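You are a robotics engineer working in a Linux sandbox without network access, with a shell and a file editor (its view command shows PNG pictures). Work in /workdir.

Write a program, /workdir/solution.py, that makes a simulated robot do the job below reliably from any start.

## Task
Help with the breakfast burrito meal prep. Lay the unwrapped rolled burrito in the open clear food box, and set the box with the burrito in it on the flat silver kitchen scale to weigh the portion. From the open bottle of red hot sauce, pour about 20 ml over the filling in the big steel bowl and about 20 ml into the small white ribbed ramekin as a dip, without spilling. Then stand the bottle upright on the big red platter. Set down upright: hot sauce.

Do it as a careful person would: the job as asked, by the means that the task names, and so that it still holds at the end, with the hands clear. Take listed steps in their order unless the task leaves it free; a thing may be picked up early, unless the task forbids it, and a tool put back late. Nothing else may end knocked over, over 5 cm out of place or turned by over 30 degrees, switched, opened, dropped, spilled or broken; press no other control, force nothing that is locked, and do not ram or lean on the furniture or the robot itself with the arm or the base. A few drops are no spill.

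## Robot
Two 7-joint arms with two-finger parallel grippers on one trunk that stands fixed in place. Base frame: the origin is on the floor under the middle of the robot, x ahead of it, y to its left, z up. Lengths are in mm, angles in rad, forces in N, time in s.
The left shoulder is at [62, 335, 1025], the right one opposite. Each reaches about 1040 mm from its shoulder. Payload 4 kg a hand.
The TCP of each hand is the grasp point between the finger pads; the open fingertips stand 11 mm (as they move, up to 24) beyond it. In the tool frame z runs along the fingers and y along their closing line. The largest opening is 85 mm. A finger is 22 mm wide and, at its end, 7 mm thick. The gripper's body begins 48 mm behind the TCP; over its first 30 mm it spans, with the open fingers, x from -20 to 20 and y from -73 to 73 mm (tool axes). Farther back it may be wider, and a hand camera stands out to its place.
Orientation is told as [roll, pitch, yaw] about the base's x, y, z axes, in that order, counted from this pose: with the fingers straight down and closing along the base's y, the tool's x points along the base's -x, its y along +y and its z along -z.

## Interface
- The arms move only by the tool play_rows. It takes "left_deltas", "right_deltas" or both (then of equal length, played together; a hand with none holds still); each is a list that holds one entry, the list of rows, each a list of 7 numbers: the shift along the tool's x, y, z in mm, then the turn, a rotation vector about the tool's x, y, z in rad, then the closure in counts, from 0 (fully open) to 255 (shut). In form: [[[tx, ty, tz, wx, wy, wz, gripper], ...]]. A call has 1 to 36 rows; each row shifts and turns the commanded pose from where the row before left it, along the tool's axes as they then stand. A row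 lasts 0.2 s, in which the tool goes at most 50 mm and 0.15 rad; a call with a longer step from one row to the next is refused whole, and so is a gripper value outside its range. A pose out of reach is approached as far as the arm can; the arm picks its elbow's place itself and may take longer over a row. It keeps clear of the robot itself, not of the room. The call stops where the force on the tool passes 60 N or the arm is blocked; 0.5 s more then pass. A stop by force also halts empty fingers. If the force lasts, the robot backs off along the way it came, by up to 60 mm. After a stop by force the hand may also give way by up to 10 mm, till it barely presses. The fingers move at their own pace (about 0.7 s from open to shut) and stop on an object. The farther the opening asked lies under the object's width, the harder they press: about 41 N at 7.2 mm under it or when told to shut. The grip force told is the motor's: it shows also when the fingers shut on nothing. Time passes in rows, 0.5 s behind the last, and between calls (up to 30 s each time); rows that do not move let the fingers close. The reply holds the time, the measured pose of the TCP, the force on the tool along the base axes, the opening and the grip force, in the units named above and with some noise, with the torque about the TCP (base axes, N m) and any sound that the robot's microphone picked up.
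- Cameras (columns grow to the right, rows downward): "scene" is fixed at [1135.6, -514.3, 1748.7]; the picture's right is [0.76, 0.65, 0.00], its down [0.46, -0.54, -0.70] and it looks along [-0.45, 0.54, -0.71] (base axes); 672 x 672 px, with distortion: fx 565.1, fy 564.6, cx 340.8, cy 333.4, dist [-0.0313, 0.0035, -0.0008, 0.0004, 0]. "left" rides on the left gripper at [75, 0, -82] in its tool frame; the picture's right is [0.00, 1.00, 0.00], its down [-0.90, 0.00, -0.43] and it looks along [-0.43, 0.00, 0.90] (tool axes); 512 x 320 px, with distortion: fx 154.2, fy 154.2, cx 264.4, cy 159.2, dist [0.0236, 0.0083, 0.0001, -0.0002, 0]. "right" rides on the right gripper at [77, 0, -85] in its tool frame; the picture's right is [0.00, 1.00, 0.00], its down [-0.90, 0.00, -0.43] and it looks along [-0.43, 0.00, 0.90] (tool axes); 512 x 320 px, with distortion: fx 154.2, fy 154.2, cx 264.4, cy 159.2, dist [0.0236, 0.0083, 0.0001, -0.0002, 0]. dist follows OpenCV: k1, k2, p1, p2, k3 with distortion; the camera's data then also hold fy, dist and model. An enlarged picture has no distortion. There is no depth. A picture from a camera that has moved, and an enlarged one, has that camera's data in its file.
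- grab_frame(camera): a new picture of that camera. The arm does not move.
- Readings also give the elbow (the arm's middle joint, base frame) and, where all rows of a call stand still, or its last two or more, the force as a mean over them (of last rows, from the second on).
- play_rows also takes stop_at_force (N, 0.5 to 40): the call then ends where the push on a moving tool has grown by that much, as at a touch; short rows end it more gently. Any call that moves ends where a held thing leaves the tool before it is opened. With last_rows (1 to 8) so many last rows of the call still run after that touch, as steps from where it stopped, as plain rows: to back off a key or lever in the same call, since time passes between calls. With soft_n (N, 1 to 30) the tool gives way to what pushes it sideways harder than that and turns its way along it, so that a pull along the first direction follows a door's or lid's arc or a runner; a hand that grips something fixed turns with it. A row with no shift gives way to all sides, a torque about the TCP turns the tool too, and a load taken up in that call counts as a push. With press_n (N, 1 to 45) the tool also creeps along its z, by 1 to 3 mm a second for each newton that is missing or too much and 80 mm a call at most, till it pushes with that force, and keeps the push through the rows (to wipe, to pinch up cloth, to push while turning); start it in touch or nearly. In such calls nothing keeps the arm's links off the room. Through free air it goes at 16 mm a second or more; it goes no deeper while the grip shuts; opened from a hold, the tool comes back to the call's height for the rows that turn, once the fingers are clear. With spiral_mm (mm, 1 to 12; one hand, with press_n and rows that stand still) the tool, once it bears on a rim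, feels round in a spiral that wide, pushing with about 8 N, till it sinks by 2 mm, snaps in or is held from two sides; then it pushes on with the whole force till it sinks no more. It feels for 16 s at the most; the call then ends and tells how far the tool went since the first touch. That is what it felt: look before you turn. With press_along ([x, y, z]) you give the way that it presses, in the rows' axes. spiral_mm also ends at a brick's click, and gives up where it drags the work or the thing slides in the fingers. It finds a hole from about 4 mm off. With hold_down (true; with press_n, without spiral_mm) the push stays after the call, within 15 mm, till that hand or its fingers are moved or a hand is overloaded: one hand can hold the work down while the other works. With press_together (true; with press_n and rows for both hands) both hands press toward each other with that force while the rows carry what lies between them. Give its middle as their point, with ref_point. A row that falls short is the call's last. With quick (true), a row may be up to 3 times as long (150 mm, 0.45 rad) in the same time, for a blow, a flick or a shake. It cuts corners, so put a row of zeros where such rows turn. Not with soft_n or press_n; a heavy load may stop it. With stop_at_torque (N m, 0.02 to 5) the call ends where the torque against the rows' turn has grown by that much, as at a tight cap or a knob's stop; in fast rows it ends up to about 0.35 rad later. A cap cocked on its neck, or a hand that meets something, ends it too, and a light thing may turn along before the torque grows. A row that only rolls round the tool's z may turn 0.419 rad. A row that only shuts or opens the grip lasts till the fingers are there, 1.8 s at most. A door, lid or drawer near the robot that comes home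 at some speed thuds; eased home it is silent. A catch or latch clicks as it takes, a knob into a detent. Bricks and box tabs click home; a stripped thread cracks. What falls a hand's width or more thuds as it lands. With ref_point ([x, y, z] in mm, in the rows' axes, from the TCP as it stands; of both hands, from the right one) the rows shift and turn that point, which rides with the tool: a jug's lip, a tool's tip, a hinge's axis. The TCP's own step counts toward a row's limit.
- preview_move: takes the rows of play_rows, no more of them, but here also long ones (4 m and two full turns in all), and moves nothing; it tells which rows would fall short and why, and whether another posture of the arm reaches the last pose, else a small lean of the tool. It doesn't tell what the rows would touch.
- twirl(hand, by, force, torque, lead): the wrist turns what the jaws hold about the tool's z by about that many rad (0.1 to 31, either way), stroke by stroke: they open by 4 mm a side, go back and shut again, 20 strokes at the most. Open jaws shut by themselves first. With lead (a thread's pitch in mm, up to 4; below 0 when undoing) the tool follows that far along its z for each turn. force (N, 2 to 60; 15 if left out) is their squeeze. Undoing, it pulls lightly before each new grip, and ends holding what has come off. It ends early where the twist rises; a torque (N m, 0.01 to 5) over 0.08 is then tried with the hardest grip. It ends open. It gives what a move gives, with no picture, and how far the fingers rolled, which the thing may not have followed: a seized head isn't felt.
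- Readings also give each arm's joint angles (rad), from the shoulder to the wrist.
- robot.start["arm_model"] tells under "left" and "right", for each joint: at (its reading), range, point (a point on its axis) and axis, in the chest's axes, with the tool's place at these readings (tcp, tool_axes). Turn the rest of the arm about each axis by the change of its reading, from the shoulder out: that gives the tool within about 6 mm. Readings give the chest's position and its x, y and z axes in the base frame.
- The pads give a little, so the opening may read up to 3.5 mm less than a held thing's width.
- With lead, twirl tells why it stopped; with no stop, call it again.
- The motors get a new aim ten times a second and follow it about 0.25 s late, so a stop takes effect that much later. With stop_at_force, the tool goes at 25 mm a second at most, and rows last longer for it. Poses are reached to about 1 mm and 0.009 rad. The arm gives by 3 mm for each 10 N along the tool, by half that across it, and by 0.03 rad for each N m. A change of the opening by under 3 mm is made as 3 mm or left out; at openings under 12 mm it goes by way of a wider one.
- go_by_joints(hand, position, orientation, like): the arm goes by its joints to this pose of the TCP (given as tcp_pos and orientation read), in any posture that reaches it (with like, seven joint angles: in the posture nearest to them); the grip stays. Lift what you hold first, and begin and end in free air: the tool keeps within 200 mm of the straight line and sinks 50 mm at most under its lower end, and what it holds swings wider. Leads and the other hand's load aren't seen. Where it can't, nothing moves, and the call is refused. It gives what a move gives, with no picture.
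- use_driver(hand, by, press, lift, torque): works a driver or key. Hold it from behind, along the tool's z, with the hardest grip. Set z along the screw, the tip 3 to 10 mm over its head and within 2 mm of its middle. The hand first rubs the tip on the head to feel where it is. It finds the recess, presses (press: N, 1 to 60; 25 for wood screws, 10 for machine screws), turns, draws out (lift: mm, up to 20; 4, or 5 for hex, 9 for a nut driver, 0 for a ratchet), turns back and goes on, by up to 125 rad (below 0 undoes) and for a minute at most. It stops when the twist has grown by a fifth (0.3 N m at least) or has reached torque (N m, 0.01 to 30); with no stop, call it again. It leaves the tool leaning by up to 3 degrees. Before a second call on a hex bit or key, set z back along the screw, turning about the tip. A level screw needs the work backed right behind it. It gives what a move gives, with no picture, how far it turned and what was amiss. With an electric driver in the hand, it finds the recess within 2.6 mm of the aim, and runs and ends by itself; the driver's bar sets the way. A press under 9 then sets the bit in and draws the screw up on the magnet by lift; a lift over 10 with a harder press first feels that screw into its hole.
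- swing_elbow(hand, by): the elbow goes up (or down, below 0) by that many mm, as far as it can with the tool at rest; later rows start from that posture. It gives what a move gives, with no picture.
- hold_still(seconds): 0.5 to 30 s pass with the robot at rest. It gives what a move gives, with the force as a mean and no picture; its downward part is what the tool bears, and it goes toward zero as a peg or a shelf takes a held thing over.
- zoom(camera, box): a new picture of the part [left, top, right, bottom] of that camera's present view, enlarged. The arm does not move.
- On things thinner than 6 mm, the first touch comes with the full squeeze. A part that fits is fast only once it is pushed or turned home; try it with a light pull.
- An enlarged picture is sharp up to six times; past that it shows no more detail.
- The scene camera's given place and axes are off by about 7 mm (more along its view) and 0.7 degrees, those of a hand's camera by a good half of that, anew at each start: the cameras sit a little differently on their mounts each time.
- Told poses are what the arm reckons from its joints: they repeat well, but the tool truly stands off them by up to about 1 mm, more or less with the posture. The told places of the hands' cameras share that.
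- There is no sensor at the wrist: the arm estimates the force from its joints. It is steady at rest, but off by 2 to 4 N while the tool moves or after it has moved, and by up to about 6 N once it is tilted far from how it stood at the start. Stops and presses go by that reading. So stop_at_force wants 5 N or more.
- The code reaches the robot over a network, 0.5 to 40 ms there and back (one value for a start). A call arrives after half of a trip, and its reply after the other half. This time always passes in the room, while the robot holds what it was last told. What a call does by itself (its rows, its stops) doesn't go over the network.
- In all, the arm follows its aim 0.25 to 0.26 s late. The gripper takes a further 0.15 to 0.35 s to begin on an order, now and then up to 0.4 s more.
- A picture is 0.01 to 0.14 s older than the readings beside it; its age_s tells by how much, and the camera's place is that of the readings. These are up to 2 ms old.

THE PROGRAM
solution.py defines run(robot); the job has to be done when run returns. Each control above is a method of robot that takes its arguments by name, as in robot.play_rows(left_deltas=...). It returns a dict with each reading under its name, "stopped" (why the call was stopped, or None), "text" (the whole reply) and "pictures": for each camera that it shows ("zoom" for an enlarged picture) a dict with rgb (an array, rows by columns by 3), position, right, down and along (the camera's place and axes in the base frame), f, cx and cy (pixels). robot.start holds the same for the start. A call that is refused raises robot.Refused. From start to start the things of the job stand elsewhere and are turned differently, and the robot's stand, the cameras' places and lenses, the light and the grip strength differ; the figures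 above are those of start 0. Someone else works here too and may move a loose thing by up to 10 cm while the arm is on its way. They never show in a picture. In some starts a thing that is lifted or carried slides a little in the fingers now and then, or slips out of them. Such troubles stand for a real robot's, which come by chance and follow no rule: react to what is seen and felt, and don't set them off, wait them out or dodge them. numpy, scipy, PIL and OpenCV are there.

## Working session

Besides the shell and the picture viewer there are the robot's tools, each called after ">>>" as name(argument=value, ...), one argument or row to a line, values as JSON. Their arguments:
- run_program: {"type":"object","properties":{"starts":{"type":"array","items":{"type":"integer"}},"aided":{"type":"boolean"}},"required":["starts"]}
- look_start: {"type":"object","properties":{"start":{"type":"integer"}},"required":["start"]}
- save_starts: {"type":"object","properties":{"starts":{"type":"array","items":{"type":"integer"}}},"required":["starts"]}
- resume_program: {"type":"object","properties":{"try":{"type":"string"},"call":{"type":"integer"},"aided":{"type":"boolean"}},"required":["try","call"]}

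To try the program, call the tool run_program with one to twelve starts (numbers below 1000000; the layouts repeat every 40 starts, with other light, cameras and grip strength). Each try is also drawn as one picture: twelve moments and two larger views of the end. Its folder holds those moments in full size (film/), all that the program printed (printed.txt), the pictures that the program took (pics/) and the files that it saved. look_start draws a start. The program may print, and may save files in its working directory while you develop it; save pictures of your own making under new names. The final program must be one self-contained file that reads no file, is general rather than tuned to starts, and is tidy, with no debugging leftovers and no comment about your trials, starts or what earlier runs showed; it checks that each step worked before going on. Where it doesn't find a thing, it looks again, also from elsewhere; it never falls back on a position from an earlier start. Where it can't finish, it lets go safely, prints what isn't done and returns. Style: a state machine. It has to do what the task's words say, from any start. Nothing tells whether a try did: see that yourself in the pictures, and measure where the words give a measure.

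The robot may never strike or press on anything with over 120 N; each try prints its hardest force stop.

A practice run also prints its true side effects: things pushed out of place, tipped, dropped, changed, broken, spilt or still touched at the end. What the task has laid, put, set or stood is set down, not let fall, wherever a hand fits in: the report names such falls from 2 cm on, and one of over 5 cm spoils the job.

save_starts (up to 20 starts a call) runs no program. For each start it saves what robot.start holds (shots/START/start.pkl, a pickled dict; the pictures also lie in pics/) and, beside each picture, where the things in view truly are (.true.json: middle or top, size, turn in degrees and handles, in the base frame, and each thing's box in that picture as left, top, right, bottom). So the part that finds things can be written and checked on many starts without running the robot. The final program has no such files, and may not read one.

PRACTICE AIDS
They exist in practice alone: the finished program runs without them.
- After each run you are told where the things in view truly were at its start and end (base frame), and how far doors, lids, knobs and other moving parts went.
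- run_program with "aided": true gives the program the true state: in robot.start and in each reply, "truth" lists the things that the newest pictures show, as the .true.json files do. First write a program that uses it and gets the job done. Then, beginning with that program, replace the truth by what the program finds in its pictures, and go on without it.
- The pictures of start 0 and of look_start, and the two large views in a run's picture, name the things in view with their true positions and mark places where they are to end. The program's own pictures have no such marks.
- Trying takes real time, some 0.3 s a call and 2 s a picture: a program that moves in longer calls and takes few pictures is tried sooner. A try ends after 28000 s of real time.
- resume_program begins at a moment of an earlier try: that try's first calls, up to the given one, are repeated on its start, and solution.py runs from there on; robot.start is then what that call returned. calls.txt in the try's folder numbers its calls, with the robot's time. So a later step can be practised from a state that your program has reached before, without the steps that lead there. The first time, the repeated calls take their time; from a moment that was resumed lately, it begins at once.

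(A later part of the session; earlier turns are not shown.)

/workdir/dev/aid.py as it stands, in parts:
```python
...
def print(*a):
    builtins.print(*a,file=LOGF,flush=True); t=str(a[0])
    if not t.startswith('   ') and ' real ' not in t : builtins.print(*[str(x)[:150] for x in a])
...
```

```bash
cd /workdir; cat src/d_job.py
```

```text
# --------------------------------------------------------------------- the job

class State(Enum):
    SURVEY = auto()
    CHOOSE = auto()
    TAKE_BOX = auto()
    STAGE_BOX = auto()
    TAKE_BURRITO = auto()
    LAY_BURRITO = auto()
    WEIGH_BOX = auto()
    TAKE_BOTTLE = auto()
    POUR = auto()
    STAND_BOTTLE = auto()
    INSPECT = auto()
    RECOVER = auto()
    FINISH = auto()


GOALS = {
    "boxed": "lay the burrito in the box",
    "weighed": "set the box on the scale",
    "bowl": "pour sauce over the filling",
    "ramekin": "pour sauce into the ramekin",
    "stood": "stand the bottle on the platter",
}
MOST_TROUBLES, MOST_VISITS = 20, 16
FREE_AIR = COUNTER + 290
VESSEL_PLAY = {"bowl": 30, "ramekin": 12}      # how far each may be from where the pour is aimed
OVERVIEWS = [[(-110, -280), (-110, 280)], [(60, -200), (60, 200), (-200, 0)]]   # ahead and left of the platter


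class Job:
    def __init__(self, robot):
        self.link = Link(robot)
        self.arms = [Arm(self.link, side) for side in SIDES]
        self.mounts = {arm: (self.link.picture(arm.side), arm.pose) for arm in self.arms}
        self.mount_errors = {arm: mount_error(View(picture), pose) for arm, (picture, pose) in self.mounts.items()}
        self.arm = self.arms[0]         # the one that works
        self.resting = set()
        self.layout = Layout()
        self.leads = {}                 # for each thing, other places where it may be
        self.load = None
        self.tried = []                 # tool axes of the grasps that have come to nothing since the last good one
        self.reached = set()            # goals, and "staged" once the box stands by the burrito
        self.to_keep = {}               # for each vessel, the ml to stay in the bottle after its portion
        self.unclear = []               # azimuths from which the sauce could not be made out

    def run(self):
        state, visits = State.SURVEY, Counter()
        while state is not State.FINISH:
            visits[state] += 1
            if state not in (State.CHOOSE, State.RECOVER) and visits[state] > MOST_VISITS:
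                break
            try:
                state = getattr(self, state.name.lower())()
            except Trouble as trouble:
                print(f"{state.name}: {trouble}")
                state = State.RECOVER if visits[State.RECOVER] < MOST_TROUBLES else State.FINISH
        self.finish()

    # ---- moving

    def use(self, arm):
        """Work with this arm, the other being out of its way."""
        for other in self.arms:
            if other is not arm and other not in self.resting:
                self.travel(rest_pose(other), other)
                self.resting.add(other)
        self.resting.discard(arm)
        self.arm = arm

    def nearer_arm(self, point):
        return min(self.arms, key=lambda arm: flat_distance(arm.shoulder, point) - 350 * (arm is self.arm))

    def best_arm(self, plan, what):
        """The arm and the option that a plan rates best, the working arm being preferred."""
        return cheapest(((cost + 1.5 * (arm is not self.arm), (arm, option))
                         for arm in self.arms for cost, option in plan(arm)), what)

    def travel(self, goal, arm=None):
        """Take the empty hand to a pose, over whatever stands between."""
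        arm = arm or self.arm
        way = route(arm, goal, hand_balls(FULL_OPENING), self.layout.posts(floor=COUNTER + 70), 30)
        now, then = np.array(arm.reading("joint angles")), arm.joints(goal)
        plain = now[5] * then[5] > 0 and abs(now[6] - then[6]) < 2.8 and not arm.wound_up()
        if plain and arm.can_follow(way):
            with suppress(FellShort):
                arm.glide(*way)
                if not arm.wound_up():
                    return
        start, end = (arm.within_reach(Pose(at_height(pose.p, max(pose.p[2], FREE_AIR)), pose.R))
                      for pose in (arm.aim, goal))
        if start.p[2] > arm.aim.p[2] + 5:
            with suppress(FellShort):
                arm.glide(start)
        try:
            arm.swing(end)
        except Trouble:
            arm.swing(rest_pose(arm))
            arm.swing(end)
        if np.linalg.norm(end.p - goal.p) > 1:
            arm.glide(goal)

    def carry(self, goal):
        """Take the load to a pose, low over whatever stands between."""
        balls = self.load.balls(self.arm.reading("width"))
        self.arm.glide(*route(self.arm, goal, balls, self.layout.posts(floor=COUNTER + 12), 14), step=25, turn=0.08)
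        self.check_hold()

    def holding(self):
        width, force = self.arm.reading("width"), self.arm.reading("gripper_force")
        least, most = {"box": (3, 16), "burrito": (24, 50), "bottle": (15, 49)}[self.load.name]
        return least < width < most and force > 1.5

    def check_hold(self):
        if not self.holding():
            raise Trouble(f"the {self.load.name} is not in the fingers")

    def lift(self, name, height):
        """Raise the thing that the fingers have closed on."""
        self.load = Load(name, self.arm.aim, self.layout.pop(name))
        self.check_hold()
        self.arm.glide(self.arm.aim.moved(UP * height), step=8)
        self.check_hold()
        self.tried = []

    def lower(self, place, slack=14.0):
        """Bring the load down on a place, till it is felt to stand; it may hang lower than thought by the slack."""
        pose = self.load.pose_for(place)
        if self.arm.aim.p[2] > pose.p[2] + slack:
            self.arm.glide(pose.moved(UP * slack), step=10)
        if self.arm.feel(pose.moved(UP * -1.5), step=3) > slack + 2:
            raise Trouble(f"something is under the {self.load.name}")

    def release(self, place, opening, retreat):
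        self.layout[self.load.name], self.load = place, None
        self.arm.grip(opening)
        self.arm.glide(*retreat(self.arm.aim), step=15)

    # ---- seeing

    def hand_view(self, points):
        """What the working hand's camera shows round the points."""
        arm, (picture, pose) = self.arm, self.mounts[self.arm]
        view = View(self.link.picture(arm.side, Camera(picture, (pose, arm.pose)).box_round(points)))
        view.position += arm.pose.R @ self.mount_errors[arm]
        view.hide_gripper(arm.pose, arm.reading("width"))
        if self.load and self.load.name == "burrito":
            ring = self.load.source.at(oblong(np.add(BURRITO_SIZE, 10), 15, 10)[0])
            view.hide(arm.pose.at(self.load.grasp.local(np.vstack([ring + UP * 10, ring + UP * BURRITO_HEIGHT]))))
        return view

    def survey_from(self, spots):
        """Look down from spots round the platter, and note where each thing seems to be."""
        views = [View(self.link.picture("scene"))]
        self.note_leads("platter", views + [View(picture) for picture, _ in self.mounts.values()])
        platter = self.leads["platter"][0].p
        for spot in spots:
            point = Place(platter, bearing(platter)).at([*spot, 0])
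            self.use(min(self.arms, key=lambda arm: flat_distance(arm.shoulder, point)))
            self.travel(overview_pose(self.arm, point))
            ahead = Place(point, self.arm.azimuth_of(point))
            views.append(self.hand_view(ahead.at([(x, y, 0) for x in (-100, 650) for y in (-330, 330)])))
        return views

    def note_leads(self, name, views):
        grid = Grid(np.array([600, 0, COUNTER]) if name == "platter" else self.layout["platter"].p, 160, 4.0)
        finds = [candidates(view, name, grid, lambda points: self.layout.is_free(name, points)) for view in views]
        self.leads[name] = [self.layout.settled(name, place) for place in ranked(finds)]

    def sight(self, name, guess=None, radius=120):
        """Look for the thing near a guess or its known place, from where the hand is; tell if it is there."""
        place = guess or self.layout[name]
        reach = radius + max(abs(x) + size for x, size, _ in FOOTPRINTS[name][:3])
        top = max(height for _, _, height in FOOTPRINTS[name])
        view = self.hand_view(np.vstack([place.p + oblong((2 * reach,) * 2, reach, 60)[0] + UP * z for z in (0, top)]))
        score, found = fit(view, name, place, radius)
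        if self.layout.settled(name, found).p[2] != place.p[2]:
            score, found = fit(view, name, self.layout.settled(name, found), 20)
        expected = guess is None and flat_distance(found.p, place.p) < 15
        if score < MODELS[name].enough * (0.7 if expected else 1):
            return False
        if name == "bowl":
            found = Place(found.p, place.yaw if self.load else spoon_bearing(view, found))
        self.layout[name] = found
        return True

    def burrito_in_box(self):
        return self.sight("burrito", self.layout["box"], 30) and self.layout.boxed()

    def guesses(self, name):
        """Places at which to look for the thing, each with a side from which to look."""
        if name in self.layout:
            place = self.layout[name]
            yield from ((place, rad(swerve)) for swerve in (0, 45, -45))
        for spots in OVERVIEWS:
            self.note_leads(name, self.survey_from(spots))
            yield from ((place, 0) for place in self.leads[name][:3])

    def locate(self, name):
        """Find the thing from close by, with an empty hand."""
        for guess, swerve in self.guesses(name):
            self.use(self.nearer_arm(guess.p))
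            self.arm.set_opening(FULL_OPENING)
            self.travel(look_pose(self.arm, guess.p, swerve))
            if self.sight(name, guess):
                return
        raise Trouble(f"the {name} was not found")

    def stays(self, name, distance=15.0, turn=rad(8)):
        """Look at the thing again; tell if it is still about where it was seen."""
        before = self.layout[name]
        if not self.sight(name):
            raise Trouble(f"the {name} is no longer in sight")
        after, period = self.layout[name], MODELS[name].period
        if flat_distance(before.p, after.p) > distance or (period and abs(after.yaw - before.yaw) > turn):
            return False
        if self.load:       # it hides a part of the thing, so the earlier look was the better one
            self.layout[name] = before
        return True

    def approach(self, name, plan, opening, hover):
        """Bring a hand before the thing, following it if it is moved; give the pose that grips it."""
        def fresh(arm):
            for cost, grasp in plan(arm):
                yield cost + sum(np.linalg.norm(turn_between(grasp.R, axes)) < 0.3 for axes in self.tried), grasp

        for _ in range(4):
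            before = self.layout[name]
            arm, grasp = self.best_arm(fresh, f"grip the {name}")
            self.tried.append(grasp.R)
            self.use(arm)
            arm.set_opening(opening)
            self.travel(hover(grasp))
            if self.stays(name):
                return grasp.carrying(before, self.layout[name])
            self.tried.pop()
        raise Trouble(f"the {name} does not stay in its place")

    def edge_to(self, name, goal, early=5.0):
        """Go slowly to a pose near the thing; come back from a touch that is too early."""
        start = self.arm.aim
        if self.arm.feel(goal) > early:
            self.arm.glide(start, step=15)
            raise Trouble(f"the hand met something on the way to the {name}")

    def close_in(self, name, grasp, early=5.0):
        self.arm.glide(grasp.back(45), step=15)
        self.edge_to(name, grasp, early)

    # ---- the states

    def survey(self):
        views = self.survey_from(OVERVIEWS[0])
        for name in NAMES:
            self.note_leads(name, views)
            self.layout[name] = self.leads[name][0]
        self.layout["bowl"] = Place(self.layout["bowl"].p, spoon_bearing(
            min(views, key=lambda view: np.linalg.norm(view.position - self.layout["bowl"].p)), self.layout["bowl"]))
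        return State.CHOOSE

    def choose(self):
        if len(self.layout) < len(NAMES):
            return State.SURVEY
        if "boxed" not in self.reached:
            return State.TAKE_BURRITO if "staged" in self.reached else State.TAKE_BOX
        if "weighed" not in self.reached:
            return State.TAKE_BOX
        if self.vessels() or "stood" not in self.reached:
            return State.TAKE_BOTTLE
        return State.INSPECT

    def vessels(self):
        return [vessel for vessel in ("bowl", "ramekin") if vessel not in self.reached]

    def take_box(self):
        loaded = "boxed" in self.reached
        for name in ("scale", "box") if loaded else ("burrito", "platter", "box"):
            self.locate(name)
        if loaded and not self.burrito_in_box():
            self.reached.discard("boxed")
            raise Trouble("the burrito is not in the box")
        pinch = self.approach("box", lambda arm: plan_box_pinch(arm, self.layout, loaded),
                              LOADED_OPENING if loaded else BOX_OPENING, lambda pose: pose.back(75).moved(UP * 15))
        self.close_in("box", pinch)
        self.arm.grip(0)
        self.lift("box", 25)
        return State.WEIGH_BOX if loaded else State.STAGE_BOX

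    def set_box(self, place, opening):
        self.lower(place)
        self.release(place, opening, lambda pose: [pose.back(75).moved(UP * 15)])
        if not self.stays("box", 25, rad(15)):
            raise Trouble("the box is not where it was set down")

    def stage_box(self):
        place = cheapest(plan_stage(self.arm, self.layout, self.load), "set the box by the burrito")
        self.carry(self.load.pose_for(place).moved(UP * 36))
        self.set_box(place, BOX_OPENING)
        self.reached.add("staged")
        return State.CHOOSE

    def take_burrito(self):
        for name in ("box", "burrito"):
            self.locate(name)
        if self.layout.boxed():
            self.reached.add("boxed")
            return State.CHOOSE
        grasp = self.approach("burrito", lambda arm: plan_burrito_grasp(arm, self.layout),
                              BURRITO_OPENING, lambda pose: pose.back(80))
        self.close_in("burrito", grasp, early=10)
        for width in (44.4, 38.0, 34.8, 31.6):
            self.arm.grip(width)
            if width < 40 and self.arm.reading("gripper_force") > 3:
                break
        self.lift("burrito", 30)
        return State.LAY_BURRITO

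    def lay_burrito(self):
        for _ in range(4):
            box = self.layout["box"]
            pose = cheapest(((self.arm.strain(pose) + np.linalg.norm(turn_between(self.arm.aim.R, pose.R)), pose)
                             for pose in laying_poses(self.load.grasp, box)), "reach into the box")
            self.carry(pose.moved(UP * 66 - 45 * heading(bearing(pose.R[:, 2]))))
            if self.stays("box", 9):
                break
        else:
            raise Trouble("the box does not stay in its place")
        self.arm.glide(pose.moved(UP * 66), pose.moved(UP * 53), step=15)
        if self.arm.feel(pose, force=6) > 10:
            self.arm.glide(pose.moved(UP * 66), step=10)
            raise Trouble("the burrito met something on its way into the box")
        self.layout["burrito"], self.load = box, None
        self.draw_out(pose)
        if not (self.sight("box") and self.burrito_in_box()):
            raise Trouble("the burrito is not seen in the box")
        self.reached.add("boxed")
        return State.CHOOSE

    def draw_out(self, pose):
        """Let the burrito go and leave the box, whose walls catch fingers that open too early."""
        for opening in (44.4, 43.2, 42.0):
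            self.arm.grip(opening)
            for rise, width in ((28, 50), (42, 58)):
                self.arm.glide(pose.moved(UP * rise), step=10)
                self.arm.grip(width)
            if self.arm.reading("width") > 54:
                self.arm.glide(pose.moved(UP * 110), step=15)
                return
            self.arm.glide(pose, step=10)
            self.arm.grip(38)
        self.arm.grip(41.2)
        raise Trouble("the fingers do not come free of the box")

    def weigh_box(self):
        self.layout.pop("burrito", None)
        for _ in range(4):
            place = cheapest(plan_weighing(self.arm, self.layout, self.load), "reach the scale")
            self.carry(self.load.pose_for(place).moved(UP * 30))
            if self.stays("scale"):
                break
        else:
            raise Trouble("the scale does not stay in its place")
        self.layout["burrito"] = place
        self.set_box(place, LOADED_OPENING)
        self.reached.add("weighed")
        return State.CHOOSE

    def take_bottle(self):
        for name in (*self.vessels()[::-1], "bottle"):
            self.locate(name)
        pours = {arm: [min((cost for cost, _ in plan_pour(arm, self.layout, vessel)), default=np.inf)
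                       for vessel in self.vessels()] for arm in self.arms}

        def plan(arm):
            later = sum(pours[arm][:1]) + min(6, sum(pours[arm][1:]))
            for cost, grasp in plan_bottle_grasp(arm, self.layout, self.layout["bottle"].p):
                yield cost + later, grasp

        grasp = self.approach("bottle", plan, FULL_OPENING, lambda pose: pose.back(75).moved(UP * 110))
        source = self.layout["bottle"]
        self.edge_to("bottle", grasp.back(70))
        if not self.stays("bottle", 20):
            raise Trouble("the bottle is no longer before the fingers")
        self.layout["bottle"] = source
        self.close_in("bottle", grasp)
        self.arm.grip(0)
        self.reached.discard("stood")
        self.lift("bottle", 20)
        self.watch_bottle()
        return State.POUR if self.vessels() else State.STAND_BOTTLE

    def bottle_axis(self):
        return self.arm.pose.R @ (self.load.point(1) - self.load.point(0))

    def tilt(self):
        return np.degrees(np.arccos(self.bottle_axis()[2]))

    def watch_bottle(self):
        """See that the bottle still sits well in the fingers; tell how far short of the collar the sauce ends."""
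        self.check_hold()
        pose, axis = self.arm.pose, self.bottle_axis()
        collar = pose.at(self.load.point(COLLAR_HEIGHT))
        corners = [collar + up * axis + aside * pose.R[:, 1] for up in (-66, 25) for aside in (-25, 25)]
        neck = Neck(self.hand_view(np.array(corners)), collar, axis)
        if not neck.found:
            raise Trouble("the bottle's neck is not in sight")
        if abs(neck.slide) > 3:
            self.load = self.load.slid(neck.slide)
        if abs(self.load.grasp.p[2] - self.load.source.p[2] - BOTTLE_GRIP) > 8:
            raise Trouble("the bottle has slid in the fingers")
        return neck.sauce_gap()

    def reach_vessel(self, vessel):
        """Bring the bottle, half tipped, over the vessel; give the way to pour, or None if there is none."""
        for _ in range(4):
            balls, posts = self.load.balls(2 * BOTTLE_RADIUS), self.layout.posts(floor=COUNTER + 12)
            pours = [pour for _, pour in sorted(plan_pour(self.arm, self.layout, vessel, self.load), key=itemgetter(0))
                     if all(abs(pour.azimuth - azimuth) > rad(12) for azimuth in self.unclear)]
            for pour in pours[:40]:
                way = pour.way(self.arm, self.load, (0, 15, 30, 45, 60, 75, 90, 99))
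                lead = route(self.arm, way[0], balls, posts, 14)
                if self.arm.can_follow(lead + way[1:]):
                    break
            else:
                return None
            self.arm.glide(*lead, *way[1:4], step=25, turn=0.08)
            self.watch_bottle()
            if self.stays(vessel, VESSEL_PLAY[vessel]):
                return pour
            self.arm.glide(*way[2::-1], step=25, turn=0.08)
        raise Trouble(f"the {vessel} does not stay in its place")

    def tip(self, pour, *tilts):
        self.arm.glide(*pour.way(self.arm, self.load, tilts), step=25, turn=0.07)

    def gauge(self, pour, asked, steepest):
        """Tip the bottle on from a tilt till the sauce creeps into its neck; give the ml in it.

        Gives None if no red shows in the neck, or all at once, which is something behind the glass.
        """
        last_gap, last_tilt, step = np.inf, None, (steepest - asked) / 5
        while asked < steepest:
            self.tip(pour, asked)
            gap, tilt = self.watch_bottle(), self.tilt()
            if gap <= TONGUE_GAP:
                if last_gap > 39:
                    break
                tilt = np.interp(TONGUE_GAP, (max(gap, 12), last_gap), (tilt, last_tilt))
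                return np.interp(tilt, TONGUE_TILT, TONGUE_ML)
            last_gap, last_tilt = gap, tilt
            step = min(max(step, 0.9), np.interp(gap, (31, 35, 39, 43, 48), (0.45, 0.7, 1.3, 2.2, 4)))
            asked += step
        return None

    def content(self, pour):
        """The ml in the bottle, by the gauge and by what an earlier pour has left in it."""
        self.tip(pour, 60, 72)
        if not self.to_keep:
            return self.gauge(pour, 72, 96)
        left = min(self.to_keep.values())
        expected = tongue_tilt(left) + 72 - self.tilt()
        gauged = self.gauge(pour, expected - 1.6, expected + 1.6)
        return left if gauged is None or gauged > left + 7 else (left + 2 * gauged) / 3

    def hold_tilt(self, pour, asked, tilt):
        """Tip the bottle on to a measured tilt, the last of it in small steps; hold it till it has stopped running."""
        for _ in range(14):
            short = tilt - self.tilt()
            if short < 0.22:
                break
            asked += max(0.2, short - 0.9)
            self.tip(pour, asked)
        self.link.wait(9)

    def sauce_has_sunk(self, pour, brim):
        """Whether the sauce, once it has drained from the neck, stays out of it at the tilt that filled it before."""
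        for _ in range(3):
            self.tip(pour, 70)
            self.link.wait(3)
            self.tip(pour, brim)
            if self.watch_bottle() > 30:
                return True
        return False

    def sauce_in_ramekin(self):
        points = Grid(self.layout["ramekin"].p + UP * 10, 30, 1.0).points()
        rgb, seen = self.hand_view(points.reshape(-1, 3)).sample(points)
        return (red_map(rgb, 1.0) * seen).sum() > 0.3 * seen.sum()

    def pour(self):
        vessel = self.vessels()[0]
        pour = self.reach_vessel(vessel)
        if pour is None:
            return State.STAND_BOTTLE
        try:
            self.give_portion(pour, vessel)
        finally:
            if self.holding():
                self.tip(pour, *[tilt for tilt in (75, 60, 45, 30, 15) if tilt < self.tilt()], 0)
        return State.POUR if self.vessels() else State.STAND_BOTTLE

    def give_portion(self, pour, vessel):
        """Pour the vessel's portion, unless the sauce cannot be gauged or the vessel has been moved."""
        if vessel not in self.to_keep:
            content = self.content(pour)
            if content is None:
                self.unclear.append(pour.azimuth)
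                return
            self.tip(pour, 72, 60, 45)
            self.watch_bottle()
            if not self.stays(vessel, VESSEL_PLAY[vessel]):
                return
            self.to_keep[vessel], self.unclear = content - PORTION, []
        content = self.to_keep[vessel] + PORTION
        brim = tongue_tilt(content)
        self.tip(pour, 60, 72, brim)
        self.hold_tilt(pour, brim, keeping_tilt(self.to_keep[vessel]))
        left = np.interp(self.tilt(), KEPT_TILT, KEPT_ML)
        if content - left < 0.8 * PORTION:
            raise Trouble(f"the bottle did not tip far enough over the {vessel}")
        if not (self.sauce_in_ramekin() if vessel == "ramekin" else self.sauce_has_sunk(pour, brim)):
            raise Trouble(f"no sauce is seen to have run into the {vessel}")
        print(f"Poured about {content - left:.0f} ml into the {vessel}.")
        self.to_keep[vessel] = left
        self.reached.add(vessel)

    def stand_bottle(self):
        foot = at_height(self.layout["platter"].p, PLATTER_FLOOR)
        turn = bearing(self.arm.aim.R[:, 2])
        grasp = cheapest(((cost + 0.5 * wrap(bearing(pose.R[:, 2]) - turn) ** 2, pose)
                          for cost, pose in plan_bottle_grasp(self.arm, self.layout, foot)), "reach the platter")
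        place = Place(foot, bearing(grasp.R[:, 2]) - bearing(self.load.grasp.R[:, 2]) + self.load.source.yaw)
        self.carry(self.load.pose_for(place).moved(UP * 40))
        self.watch_bottle()
        self.lower(place)
        self.release(Place(foot), FULL_OPENING, lambda pose: [pose.back(75), pose.back(75).moved(UP * 110)])
        if not self.stays("bottle", 40):
            raise Trouble("the bottle does not stand where it was set down")
        self.reached.add("stood")
        return State.CHOOSE

    def inspect(self):
        """See that all is still as it was left."""
        for name in ("bottle", "platter", "scale", "box"):
            self.locate(name)
        facts = {"boxed": self.burrito_in_box(),
                 "weighed": flat_distance(self.layout["box"].p, self.layout["scale"].p) < 45,
                 "stood": flat_distance(self.layout["bottle"].p, self.layout["platter"].p) < 90}
        self.reached -= {goal for goal, holds in facts.items() if not holds}
        return State.FINISH if all(facts.values()) else State.CHOOSE

    def recover(self):
        """Get the hand empty and clear, so that the step can be begun again."""
        self.let_go()
        return State.CHOOSE

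    def let_go(self):
        """Put the load back where it was taken from, or draw away from where it has slipped to."""
        if self.load is None:
            return
        name, place = self.load.name, self.load.source
        if self.holding():
            by_the_neck = name == "bottle" and self.arm.reading("width") < 40
            slack = 95 if by_the_neck else {"box": 25, "burrito": 15, "bottle": 50}[name]
            if flat_distance(self.arm.aim.p, self.load.grasp.p) > 5:
                self.carry(self.load.grasp.moved(UP * (slack + 10)))
            self.lower(place, slack)
            opening = BURRITO_OPENING
        else:
            place = self.layout.settled(name, Place(self.arm.pose.at(self.load.point(0)), place.yaw))
            opening = BURRITO_SIZE[1]
        self.release(place, {"box": LOADED_OPENING, "burrito": opening, "bottle": FULL_OPENING}[name],
                     lambda pose: [pose.back(75)])
        if name == "box" and "burrito" not in self.layout:
            self.layout["burrito"] = place

    def finish(self):
        try:
            self.let_go()
            self.travel(rest_pose(self.arm))
        except Trouble as trouble:
            print(f"FINISH: {trouble}")
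        left = [text for goal, text in GOALS.items() if goal not in self.reached]
        print("Not done: " + "; ".join(left) if left else "The job is done.")


def run(robot):
    Job(robot).run()
```

```bash
cd /workdir; sed -n 128,260p runs/029_start3002/calls.txt | tr '\n' ';'; echo; for d in runs/029_*; do echo $d; cat $d/printed.txt; done
```

```text
128 221.2 s play_rows;129 221.2 s zoom;130 224.3 s play_rows;131 224.3 s zoom;132 224.3 s zoom;133 227.7 s play_rows;134 228.8 s play_rows;135 229.5 s play_rows;136 230.2 s play_rows;137 230.9 s play_rows;138 231.6 s play_rows;139 246.4 s play_rows;140 250.7 s play_rows;141 251.8 s play_rows;142 256.3 s play_rows;143 258.2 s play_rows;144 260.3 s play_rows;145 260.4 s preview_move;146 265.4 s play_rows;147 265.4 s zoom;148 265.5 s preview_move;149 268.2 s play_rows;150 268.2 s zoom;151 268.5 s preview_move;152 271.6 s play_rows;153 271.6 s zoom;154 275.4 s play_rows;155 284.0 s go_by_joints;156 285.5 s play_rows;157 285.6 s zoom;158 291.4 s play_rows;159 291.4 s zoom;160 293.1 s play_rows;161 296.0 s play_rows;162 298.2 s play_rows;163 299.7 s play_rows;164 299.7 s zoom;165 301.6 s preview_move;166 308.2 s play_rows;167 308.2 s zoom;168 308.2 s zoom;169 311.5 s play_rows;170 313.4 s play_rows;171 314.1 s play_rows;172 315.5 s play_rows;173 316.2 s play_rows;174 317.0 s play_rows;175 326.5 s hold_still;176 328.6 s play_rows;177 332.1 s hold_still;178 334.0 s play_rows;179 334.0 s zoom;180 339.3 s play_rows;181 339.4 s preview_move;182 347.2 s play_rows;183 348.5 s play_rows;184 348.5 s zoom;185 348.6 s zoom;186 350.9 s play_rows;187 353.0 s play_rows;188 353.0 s zoom;189 353.7 s play_rows;190 353.7 s zoom;191 354.4 s play_rows;192 354.4 s zoom;193 355.2 s play_rows;194 355.2 s zoom;195 358.6 s play_rows;196 358.6 s zoom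;197 358.7 s zoom;198 362.1 s play_rows;199 363.2 s play_rows;200 363.9 s play_rows;201 364.6 s play_rows;202 365.3 s play_rows;203 366.0 s play_rows;204 375.6 s hold_still;205 375.6 s zoom;206 381.3 s play_rows;207 385.9 s play_rows;208 385.9 s zoom;209 387.4 s play_rows;210 390.1 s play_rows;211 391.4 s play_rows;212 394.9 s play_rows;213 394.9 s zoom;214 396.7 s play_rows;215 406.1 s go_by_joints;216 407.4 s play_rows;217 407.4 s zoom;218 407.8 s preview_move;219 408.4 s play_rows;220 408.5 s zoom;221 408.8 s preview_move;222 411.5 s play_rows;223 411.5 s zoom;224 413.5 s preview_move;225 414.6 s play_rows;226 414.6 s zoom;227 415.4 s zoom;228 416.0 s preview_move;229 420.5 s play_rows;
runs/029_start3002
POUR: a move was refused: the controller broke the call off; the robot may have moved
Poured about 22 ml into the bowl.
Poured about 20 ml into the ramekin.
The job is done.
runs/029_start3046
POUR: a move was refused: the controller broke the call off; the robot may have moved
Poured about 18 ml into the bowl.
Poured about 19 ml into the ramekin.
The job is done.
runs/029_start3088
POUR: the bottle has slid in the fingers
POUR: the bottle has slid in the fingers
POUR: a move was refused: the controller broke the call off; the robot may have moved
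Poured about 20 ml into the bowl.
Poured about 20 ml into the ramekin.
The job is done.
runs/029_start3130
POUR: a move was refused: the controller broke the call off; the robot may have moved
Poured about 22 ml into the bowl.
Poured about 20 ml into the ramekin.
The job is done.
runs/029_start3172
TAKE_BOX: the box is not in the fingers
POUR: a move was refused: the controller broke the call off; the robot may have moved
Poured about 20 ml into the bowl.
Poured about 21 ml into the ramekin.
The job is done.
runs/029_start3218
Poured about 21 ml into the bowl.
Poured about 20 ml into the ramekin.
The job is done.
runs/029_start3260
STAGE_BOX: the left arm fell short of its aim
RECOVER: the left arm stopped: stopped in row 10 (left hand): the held thing left the tool; the commanded pose is now the measured one
POUR: a move was refused: the controller broke the call off; the robot may have moved
Poured about 18 ml into the bowl.
Poured about 20 ml into the ramekin.
The job is done.
runs/029_start3304
POUR: a move was refused: the controller broke the call off; the robot may have moved
Poured about 18 ml into the bowl.
Poured about 19 ml into the ramekin.
The job is done.
runs/029_start3347
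POUR: a move was refused: the controller broke the call off; the robot may have moved
Poured about 19 ml into the bowl.
Poured about 20 ml into the ramekin.
The job is done.
runs/029_start3389
Poured about 19 ml into the bowl.
Poured about 18 ml into the ramekin.
The job is done.
runs/029_start3431
POUR: a move was refused: the controller broke the call off; the robot may have moved
Poured about 21 ml into the bowl.
Poured about 21 ml into the ramekin.
The job is done.
runs/029_start3477
Poured about 20 ml into the bowl.
Poured about 21 ml into the ramekin.
The job is done.
```

```bash
cd /workdir; for d in runs/029_*; do echo $d; python3 - "$d" <<'E'
import sys
L=[l.split() for l in open(sys.argv[1]+'/calls.txt')]
for i in range(1,len(L)):
    dt=float(L[i][1])-float(L[i-1][1])
    if L[i][3]=='hold_still' or (dt>11): print('  ',L[i][0],L[i][1],L[i][3],round(dt,1),'prev',L[i-1][3])
E
done; diff runs/028_start2022/solution.py runs/029_start3002/solution.py | head -120
```

```text
runs/029_start3002
   12 53.4 preview_move 30.0 prev zoom
   139 246.4 play_rows 14.8 prev play_rows
   175 326.5 hold_still 9.5 prev play_rows
   177 332.1 hold_still 3.5 prev play_rows
   204 375.6 hold_still 9.6 prev play_rows
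runs/029_start3046
   14 56.5 preview_move 30.0 prev zoom
   144 245.2 play_rows 14.7 prev play_rows
   180 322.0 hold_still 9.5 prev play_rows
   182 327.6 hold_still 3.5 prev play_rows
   238 423.3 hold_still 9.5 prev play_rows
runs/029_start3088
   14 57.4 preview_move 30.0 prev zoom
   204 366.6 play_rows 14.8 prev play_rows
   241 440.2 hold_still 9.5 prev play_rows
   243 445.9 hold_still 3.5 prev play_rows
   271 486.7 hold_still 9.5 prev play_rows
runs/029_start3130
   14 57.0 preview_move 30.1 prev zoom
   140 251.4 play_rows 15.1 prev play_rows
   178 327.6 hold_still 9.5 prev play_rows
   180 333.2 hold_still 3.5 prev play_rows
   202 371.8 hold_still 9.6 prev play_rows
runs/029_start3172
   11 53.6 preview_move 30.0 prev zoom
   163 288.0 play_rows 13.9 prev play_rows
   200 362.9 hold_still 9.5 prev play_rows
   202 368.5 hold_still 3.5 prev play_rows
   235 411.4 hold_still 9.5 prev play_rows
runs/029_start3218
   14 56.1 preview_move 30.0 prev zoom
   140 228.9 hold_still 9.5 prev play_rows
   142 234.6 hold_still 3.5 prev play_rows
   162 276.0 hold_still 9.5 prev play_rows
runs/029_start3260
   14 56.6 preview_move 30.0 prev zoom
   166 284.2 play_rows 15.5 prev play_rows
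   202 358.1 hold_still 9.5 prev play_rows
   204 364.0 hold_still 3.6 prev play_rows
   224 402.5 hold_still 9.5 prev play_rows
runs/029_start3304
   14 57.4 preview_move 30.1 prev zoom
   147 256.7 play_rows 14.5 prev play_rows
   183 327.5 hold_still 9.6 prev play_rows
   185 333.1 hold_still 3.5 prev play_rows
   214 373.5 hold_still 9.5 prev play_rows
runs/029_start3347
   14 56.2 preview_move 30.0 prev zoom
   145 254.2 play_rows 15.4 prev play_rows
   182 332.5 hold_still 9.5 prev play_rows
   184 338.2 hold_still 3.6 prev play_rows
   204 376.3 hold_still 9.5 prev play_rows
runs/029_start3389
   14 56.3 preview_move 30.0 prev zoom
   143 232.8 hold_still 9.5 prev play_rows
   145 238.5 hold_still 3.5 prev play_rows
   167 276.7 hold_still 9.6 prev play_rows
runs/029_start3431
   14 56.5 preview_move 30.0 prev zoom
   145 236.0 play_rows 14.8 prev play_rows
   182 310.7 hold_still 9.6 prev play_rows
   184 316.3 hold_still 3.5 prev play_rows
   204 353.9 hold_still 9.5 prev play_rows
runs/029_start3477
   14 57.1 preview_move 30.0 prev zoom
   142 237.3 hold_still 9.5 prev play_rows
   144 242.9 hold_still 3.5 prev play_rows
   172 284.5 hold_still 9.5 prev play_rows
1465d1464
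<             self.to_keep[vessel], self.unclear = content - PORTION, []
1470c1469,1471
<         brim = tongue_tilt(self.to_keep[vessel] + PORTION)
---
>             self.to_keep[vessel], self.unclear = content - PORTION, []
>         content = self.to_keep[vessel] + PORTION
>         brim = tongue_tilt(content)
1473a1475,1476
>         if content - left < 0.8 * PORTION:
>             raise Trouble(f"the bottle did not tip far enough over the {vessel}")
1475,1476c1478,1479
<             raise Trouble(f"no portion of sauce is seen to have run into the {vessel}")
<         print(f"Poured about {self.to_keep[vessel] + PORTION - left:.0f} ml into the {vessel}; {left:.0f} ml are left.")
---
>             raise Trouble(f"no sauce is seen to have run into the {vessel}")
>         print(f"Poured about {content - left:.0f} ml into the {vessel}.")
1542,1690d1544
< 
< 
< # ===== development harness: truth beside vision, logging =====
< import pickle, time, builtins
< LOGF=open('log.txt','w')
< def print(*a):
<     builtins.print(*a,file=LOGF,flush=True); t=str(a[0])
<     if not t.startswith('   ') and ' real ' not in t : builtins.print(*[str(x)[:150] for x in a])
< MOST_TROUBLES=8
< np.set_printoptions(precision=1,suppress=True,linewidth=170)
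< TN={'platter':'red platter','bowl':'steel mixing bowl','scale':'kitchen scale','ramekin':'ramekin','box':'food box','burrito':'rolled burrito','bottle':'hot sauce bottle'}
< LOG=[]; TRUTH={}; JOB=[None]
< def absorb(r):
<     for t in r.get('truth') or []:
<         TRUTH[t['name']+('_top' if 'top' in t else '')]=t
< def true_place(n):
<     k=TN[n]; a=rad(TRUTH['steel mixing bowl']['yaw']-180)
<     if n=='platter':
<         t=TRUTH['red platter_top']; return Place(at_height(np.array(t['top'])+20*heading(rad(t['yaw']-90)),910.))
<     if n=='scale':
<         t=TRUTH['kitchen scale pan_top']; y=rad(t['yaw']+90); return Place(at_height(np.array(t['top'])-18*heading(y),910.),y)
<     t=TRUTH[k]
<     if n=='burrito':
<         c=np.array(t['corners']); e=[c[1]-c[0]+c[2]-c[3],c[2]-c[1]+c[3]-c[0]]; e=max(e,key=np.linalg.norm)
<         return Place(at_height(t['centre'],t['centre'][2]-18),bearing(e))
<     return Place(at_height(t['centre'],t['foot_top_z'][0]),{'bowl':a+rad(-158),'box':rad(t['yaw'])}.get(n,0.))
< def keep(pic,tag,**k):
<     j=JOB[0]; d=dict(pic)
<     if tag!='survey': d['position']=np.array(d['position'])+j.arm.pose.R@j.mount_errors[j.arm]
<     d['corr']=1; d.update(tag=tag,truth=dict(TRUTH),read={a:b for a,b in j.link.readings.items() if a not in('pictures','text','arm_model','truth')},side=j.arm.side,load=j.load and j.load.name,**k); LOG.append(d)
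< _act=Link.act
< def act(self,control,**a):
<     s=_act(self,control,**a); absorb(self.readings); r=self.readings
<     if s or 'sound' in r['text'] or 'heard' in r['text']:
<         h=JOB[0].arm; print('   stop t%.1f'%r['time'],(s or '')[:400],[l for l in r['text'].split('\n') if 'sound' in l or 'heard' in l],'off aim',h.pose.p-h.aim.p,'F',h.reading('contact_force'),'w',h.reading('width'))
<     if control=='go_by_joints': print('   joints t%.1f'%r['time'],a['hand'],np.array(a['position']))
<     return s
< Link.act=act
< LAST=[None]
< def picture(self,camera,box=None):
<     r=self.robot.grab_frame(camera=camera) if box is None else self.robot.zoom(camera=camera,box=[int(e) for e in box])
<     absorb(r); LAST[0]=r['pictures'][camera if box is None else 'zoom']; return LAST[0]
< Link.picture=picture
< def err(n,pl):
<     t=true_place(n); per=MODELS[n].period or (2*np.pi if n=='bowl' else 0)
<     return pl.p-t.p,(np.degrees(wrap(pl.yaw-t.yaw,per)) if per else 0)
< USE_TRUTH=False
< _fit=fit; FIT=[None]
< def fit(*a):
<     FIT[0]=_fit(*a); return FIT[0]
< _sight=Job.sight
< def sight(self,name,guess=None,radius=120):
<     g=guess or self.layout[name]; ok=_sight(self,name,guess,radius); keep(LAST[0],'sight',name=name,guess=(g.p,g.yaw))
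<     sc,pl=FIT[0]
<     if not TRUTH: print('   sight t%.1f %s %s score %.2f'%(self.link.readings['time'],name,ok,sc),pl.p,'%.1f'%np.degrees(pl.yaw)); return ok
<     if ok: pl=self.layout[name]
<     e,y=err(name,pl); print('   sight t%.1f %s %s score %.2f err'%(self.link.readings['time'],name,ok,sc),e,'%.1f'%y)
<     if USE_TRUTH:
<         t=self.layout.settled(name,true_place(name)); per=MODELS[name].period
<         self.layout[name]=Place(t.p,g.yaw+wrap(t.yaw-g.yaw,np.pi) if per else t.yaw); return True
<     return ok
< Job.sight=sight
< _nl=Job.note_leads
< def note_leads(self,name,views):
<     if name=='bowl':
<         for v in views: keep({**v.lens,'position':v.position,'seen':v.seen.astype(np.uint8)},'survey')
<     if USE_TRUTH: self.leads[name]=[self.layout.settled(name,true_place(name))]; return
<     CAND.clear(); _nl(self,name,views); b,o=(sum(s for s,p in CAND if flat_distance(p.p,l.p)<45) for l in self.leads[name][:2])
<     print('   lead',name,'%.2f/%.2f'%(b,o),*(err(name,self.leads[name][0]) if TRUTH else [self.leads[name][0].p]))
< CAND=[]; _cand=candidates
< def candidates(*a):
<     f=_cand(*a); CAND.extend(f); return f
< Job.note_leads=note_leads
< _Neck=Neck
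< def Neck(view,collar,axis):
<     n=_Neck(view,collar,axis); j=JOB[0]; keep(LAST[0],'neck',guess=collar,axis=axis); p=j.arm.pose; t=TRUTH.get('hot sauce bottle')
<     print('   neck t%.1f tilt %.2f'%(j.link.readings['time'],j.tilt()),n.found,'slide %.1f gap %.1f'%(n.slide,n.sauce_gap()),'w',j.arm.reading('width'),('true %s tilt %s'%(p.local(np.array(t['centre'])+axis*74.5),t['tilt']) if t else ''))
<     return n
< def wrap_state(nm):
<     f=getattr(Job,nm)
<     def g(self):
<         print('%s t%.1f real %.0f'%(nm.upper(),self.link.readings['time'],time.time()-T0),self.arm.side,np.round(self.arm.reading('joint angles'),2).tolist()); return f(self)
<     setattr(Job,nm,g)
< for s_ in State:
<     if s_ is not State.CHOOSE: wrap_state(s_.name.lower())
< T0=time.time()
< def run(robot):
<     absorb(robot.start); JOB[0]=j=Job(robot)
<     try: j.run()
<     finally: pickle.dump(LOG,open('log.pkl','wb'))
< 
< 
< _gauge=Job.gauge
< def gauge(self,pour,*a):
<     g=_gauge(self,pour,*a); print('GAUGE',self.vessels()[0],g and round(g,1),'aside %.0f'%np.degrees(pour.aside),self.arm.side); return g
< Job.gauge=gauge
< _ht=Job.hold_tilt; SEQ=[]; _tip=Job.tip
< def tip(self,pour,*t):
<     _tip(self,pour,*t); SEQ.append((t[-1],self.tilt()))
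< Job.tip=tip
< def hold_tilt(self,pour,asked,tilt):
<     SEQ[:]=[(asked,self.tilt())]; _ht(self,pour,asked,tilt); print('   creep',' '.join('%.2f>%.2f'%(a-tilt,b-tilt) for a,b in SEQ),'end %.2f'%(self.tilt()-tilt)); print('   held %.2f for %.2f keep %.1f'%(self.tilt(),tilt,min(self.to_keep.values())),pour.spot-self.layout[self.vessels()[0]].p); keep(self.link.picture(self.arm.side),'held')
```

```bash
cd /workdir/dev; python ends.py 029 11; cat ends.py; ls ../runs/029_start3002/film
```

```text
from lg import *
import glob,os
ims=[];lab=[]
for r in sorted(glob.glob('/workdir/runs/%s*'%sys.argv[1])):
    a=np.array(Image.open(sorted(glob.glob(r+'/film/*.png'))[int(sys.argv[2])]).convert('RGB')); ims.append(a); lab.append(os.path.basename(r))
save(mont(ims,4,400,lab),'m')
00_0s.png
01_18s.png
02_71s.png
03_90s.png
04_107s.png
05_130s.png
06_166s.png
07_198s.png
08_241s.png
09_291s.png
10_366s.png
11_420s.png
```

View /workdir/tmp/m.png

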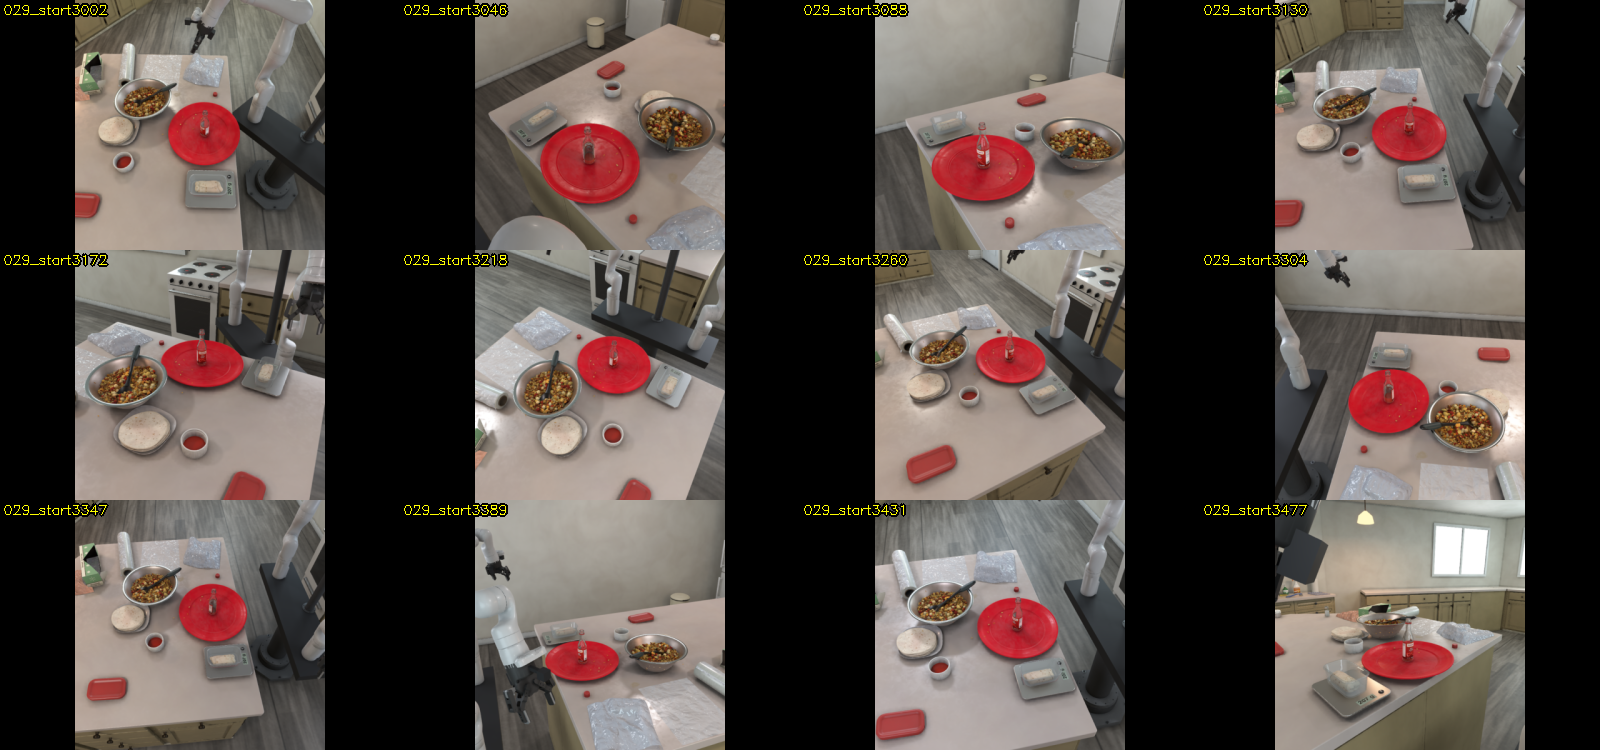

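```bash
cd /workdir; cp solution.py v/good_029.py; cat > solution.py <<'E'
import time
def run(robot):
    print('start', robot.start['time'])
    for s in (9, 9, 3):
        t = time.time()
        try:
            r = robot.hold_still(seconds=s)
            print('ok', s, r['time'], 'real %.1f' % (time.time() - t), r['stopped'])
        except robot.Refused as e:
            print('refused', s, e, 'real %.1f' % (time.time() - t))
E
grep -h "real" runs/028_start2022/log.txt | cut -c1-60
```

```text
SURVEY t0.0 real 8 left [0.55, 0.04, 0.02, 1.24, -0.0, 1.85,
TAKE_BOTTLE t64.8 real 241 left [0.5, 0.73, -0.9, 0.98, 0.83
TAKE_BOTTLE t114.3 real 402 left [0.14, -0.3, 0.01, 2.06, 0.
POUR t152.0 real 535 left [-0.22, 0.48, 0.19, 2.27, -1.98, 1
POUR t207.1 real 1295 left [0.38, 0.98, 0.19, 0.73, -1.32, 0
RECOVER t212.2 real 1373 left [0.45, 0.85, 0.3, 1.21, -2.08,
TAKE_BOTTLE t226.3 real 1417 left [0.03, 0.52, 0.82, 2.38, -
POUR t267.5 real 1569 left [-0.38, 0.49, -0.04, 2.24, -2.0, 
RECOVER t273.7 real 1591 left [0.3, 0.84, -0.02, 1.21, -2.57
TAKE_BOTTLE t287.5 real 1636 left [-0.3, 0.43, 0.33, 2.34, -
POUR t321.1 real 1732 left [-0.37, 0.5, -0.04, 2.23, -2.01, 
STAND_BOTTLE t361.3 real 2063 left [0.86, 0.99, 0.9, 1.24, -
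TAKE_BOTTLE t373.1 real 2103 left [1.76, 0.67, 1.5, 2.15, -2
TAKE_BOTTLE t430.4 real 2268 left [0.15, -0.3, 0.02, 2.06, 0
```

>>> resume_program(
  try="029_start3002",
  call=138,
  aided=true,
)

```text
start 3002: the program ran to its end; ended at 254 s after 3 calls; force stops 0; side effects: hot sauce tipped; hot sauce is still touched; picture: runs/030_start3002/film.png
truly, at the start (base frame, mm): rolled burrito middle [593.0, -420.0, 932.0]; food box top [844.0, -284.0, 914.0], turned -28.0 degrees; food box middle [844.0, -284.0, 940.0], turned -28.0 degrees; kitchen scale pan top [677.0, -168.0, 928.0], turned -135.0 degrees; hot sauce bottle middle [296.0, -597.0, 1001.0], turned 174.0 degrees; steel mixing bowl middle [599.0, -750.0, 963.0], turned 135.0 degrees; ramekin middle [880.0, -528.0, 933.0], turned -48.0 degrees; red platter top [456.0, -412.0, 914.0], turned 135.0 degrees; lid middle [226.0, -552.0, 919.0], turned 135.0 degrees; kitchen scale tare button middle [565.0, -134.0, 929.0], slid to -0.0 (shut 0.0, open 2.0); red platter middle [470.0, -398.0, 922.0], turned 135.0 degrees; kitchen scale middle [665.0, -156.0, 919.0], turned -135.0 degrees
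truly, at the end (base frame, mm): rolled burrito middle [673.0, -162.0, 947.0]; food box top [677.0, -162.0, 932.0], turned -45.0 degrees; food box middle [677.0, -162.0, 958.0], turned -45.0 degrees; kitchen scale pan top [677.0, -168.0, 928.0], turned -135.0 degrees; hot sauce bottle middle [455.0, -836.0, 1083.0], turned 127.0 degrees; steel mixing bowl middle [599.0, -750.0, 963.0], turned 135.0 degrees; ramekin middle [880.0, -528.0, 933.0], turned -48.0 degrees; red platter top [456.0, -412.0, 914.0], turned 135.0 degrees; serving spoon middle [558.0, -734.0, 1001.0], turned -22.0 degrees; cling film sheet middle [332.0, -964.0, 910.0], its own corners [[554.0, -925.0, 910.0], [371.0, -741.0, 910.0], [109.0, -1003.0, 910.0], [293.0, -1186.0, 910.0]], 100% lying open; wrapped burrito middle [201.0, -747.0, 924.0]; cling film roll middle [482.0, -1132.0, 952.0], turned 145.0 degrees; cling film end middle [493.0, -1140.0, 972.0], its own corners [[626.0, -1013.0, 926.0], [557.0, -959.0, 975.0], [345.0, -1262.0, 975.0], [404.0, -1303.0, 928.0]], 62% lying open; carton flap middle [707.0, -1061.0, 963.0], turned to 0.0 degrees (shut 48.0, open -35.0); freezer bag middle [118.0, -761.0, 927.0]; lid middle [226.0, -552.0, 919.0], turned 135.0 degrees
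truly, parts that move: kitchen scale tare button slides from 0 (shut) to 2 (open) mm: -0 at the start, -0 to -0 on the way, -0 at the end; carton flap turns from 48 (shut) to -35 (open) degrees: 0 at the start, 0 to 0 on the way, 0 at the end
start 231.6
ok 9 241.1 real 319.2 None
ok 9 250.6 real 140.9 None
ok 3 254.1 real 7.1 None
```

```bash
cd /workdir; cp v/good_029.py solution.py; sed -n 1,75p runs/029_start3260/calls.txt | tr '\n' ';'; ls runs/029_start3260/pics | head -40 | tr '\n' ' '; ls runs/029_start3260/film; cat dev/lg.py
```

```text
1 0.1 s grab_frame;2 0.1 s grab_frame;3 1.1 s grab_frame;4 2.5 s preview_move;5 10.8 s go_by_joints;6 10.8 s preview_move;7 18.8 s go_by_joints;8 18.8 s zoom;9 18.9 s preview_move;10 22.4 s play_rows;11 22.5 s preview_move;12 26.6 s play_rows;13 26.6 s zoom;14 56.6 s preview_move;15 59.8 s play_rows;16 59.8 s zoom;17 60.6 s preview_move;18 62.4 s play_rows;19 62.4 s zoom;20 62.8 s preview_move;21 66.7 s play_rows;22 66.8 s zoom;23 67.7 s preview_move;24 70.6 s play_rows;25 70.7 s zoom;26 73.1 s play_rows;27 75.9 s play_rows;28 77.2 s play_rows;29 78.9 s play_rows;30 85.0 s play_rows;31 86.8 s play_rows;32 89.6 s play_rows;33 90.7 s play_rows;34 92.8 s play_rows;35 92.9 s preview_move;36 95.0 s play_rows;37 95.1 s zoom;38 95.6 s preview_move;39 97.2 s play_rows;40 97.2 s zoom;41 97.6 s preview_move;42 99.1 s play_rows;43 99.1 s zoom;44 100.0 s preview_move;45 102.7 s play_rows;46 102.8 s zoom;47 105.2 s play_rows;48 108.1 s play_rows;49 109.4 s play_rows;50 111.2 s play_rows;51 114.2 s play_rows;52 115.7 s play_rows;53 117.8 s play_rows;54 119.0 s play_rows;55 121.1 s play_rows;56 121.1 s zoom;57 122.1 s preview_move;58 124.8 s play_rows;59 124.8 s zoom;60 125.6 s preview_move;61 127.4 s play_rows;62 127.4 s zoom;63 128.3 s preview_move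;64 131.2 s play_rows;65 131.2 s zoom;66 133.5 s play_rows;67 136.2 s play_rows;68 137.6 s play_rows;69 139.2 s play_rows;70 140.9 s play_rows;71 144.9 s play_rows;72 144.9 s zoom;73 147.2 s play_rows;74 150.3 s play_rows;75 151.4 s play_rows;000_left.json 000_left.png 000_right.json 000_right.png 000_scene.json 000_scene.png 001_left.json 001_left.png 002_right.json 002_right.png 003_scene.json 003_scene.png 010_zoom.json 010_zoom.png 016_zoom.json 016_zoom.png 020_zoom.json 020_zoom.png 024_zoom.json 024_zoom.png 027_zoom.json 027_zoom.png 031_zoom.json 031_zoom.png 047_zoom.json 047_zoom.png 051_zoom.json 051_zoom.png 054_zoom.json 054_zoom.png 058_zoom.json 058_zoom.png 070_zoom.json 070_zoom.png 074_zoom.json 074_zoom.png 077_zoom.json 077_zoom.png 081_zoom.json 081_zoom.png 00_0s.png
01_27s.png
02_68s.png
03_91s.png
04_109s.png
05_139s.png
06_164s.png
07_210s.png
08_246s.png
09_312s.png
10_372s.png
11_441s.png
import pickle,sys,numpy as np,cv2
sys.path.insert(0,'/workdir/dev')
from PIL import Image
def load(run): 
    import glob
    return pickle.load(open(sorted(glob.glob(f'/workdir/runs/{run}*'),key=len)[0]+'/log.pkl','rb'))
def mont(ims,cols,W=None,labels=None):
    out=[]
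    for i,a in enumerate(ims):
        a=np.clip(np.asarray(a),0,255).astype(np.uint8)
        if a.ndim==2: a=np.dstack([a]*3)
        if W: a=cv2.resize(a,(W,int(W*a.shape[0]/a.shape[1])),interpolation=cv2.INTER_AREA)
        a=np.ascontiguousarray(a)
        if labels: cv2.putText(a,str(labels[i]),(3,14),0,0.45,(0,0,0),3); cv2.putText(a,str(labels[i]),(3,14),0,0.45,(255,255,0),1)
        out.append(a)
    h=max(a.shape[0] for a in out); w=max(a.shape[1] for a in out)
    M=np.zeros((h*((len(out)+cols-1)//cols),w*cols,3),np.uint8)
    for i,a in enumerate(out): M[i//cols*h:i//cols*h+a.shape[0],i%cols*w:i%cols*w+a.shape[1]]=a
    return M
def save(M,name): Image.fromarray(M).save('/workdir/tmp/'+name+'.png')
if __name__=='__main__':
    L=load(sys.argv[1]); tag=sys.argv[2]; sel=eval('np.s_['+sys.argv[3]+']'); cols=int(sys.argv[4]); W=int(sys.argv[5])
    L=[d for d in L if d['tag']==tag or d.get('name')==tag]
    L=L[sel] if isinstance(sel,slice) else [L[i] for i in sel]
    save(mont([d['rgb'] for d in L],cols,W,['%s t%.0f'%(d.get('name',''),d['read']['time']) for d in L]),'m')
```

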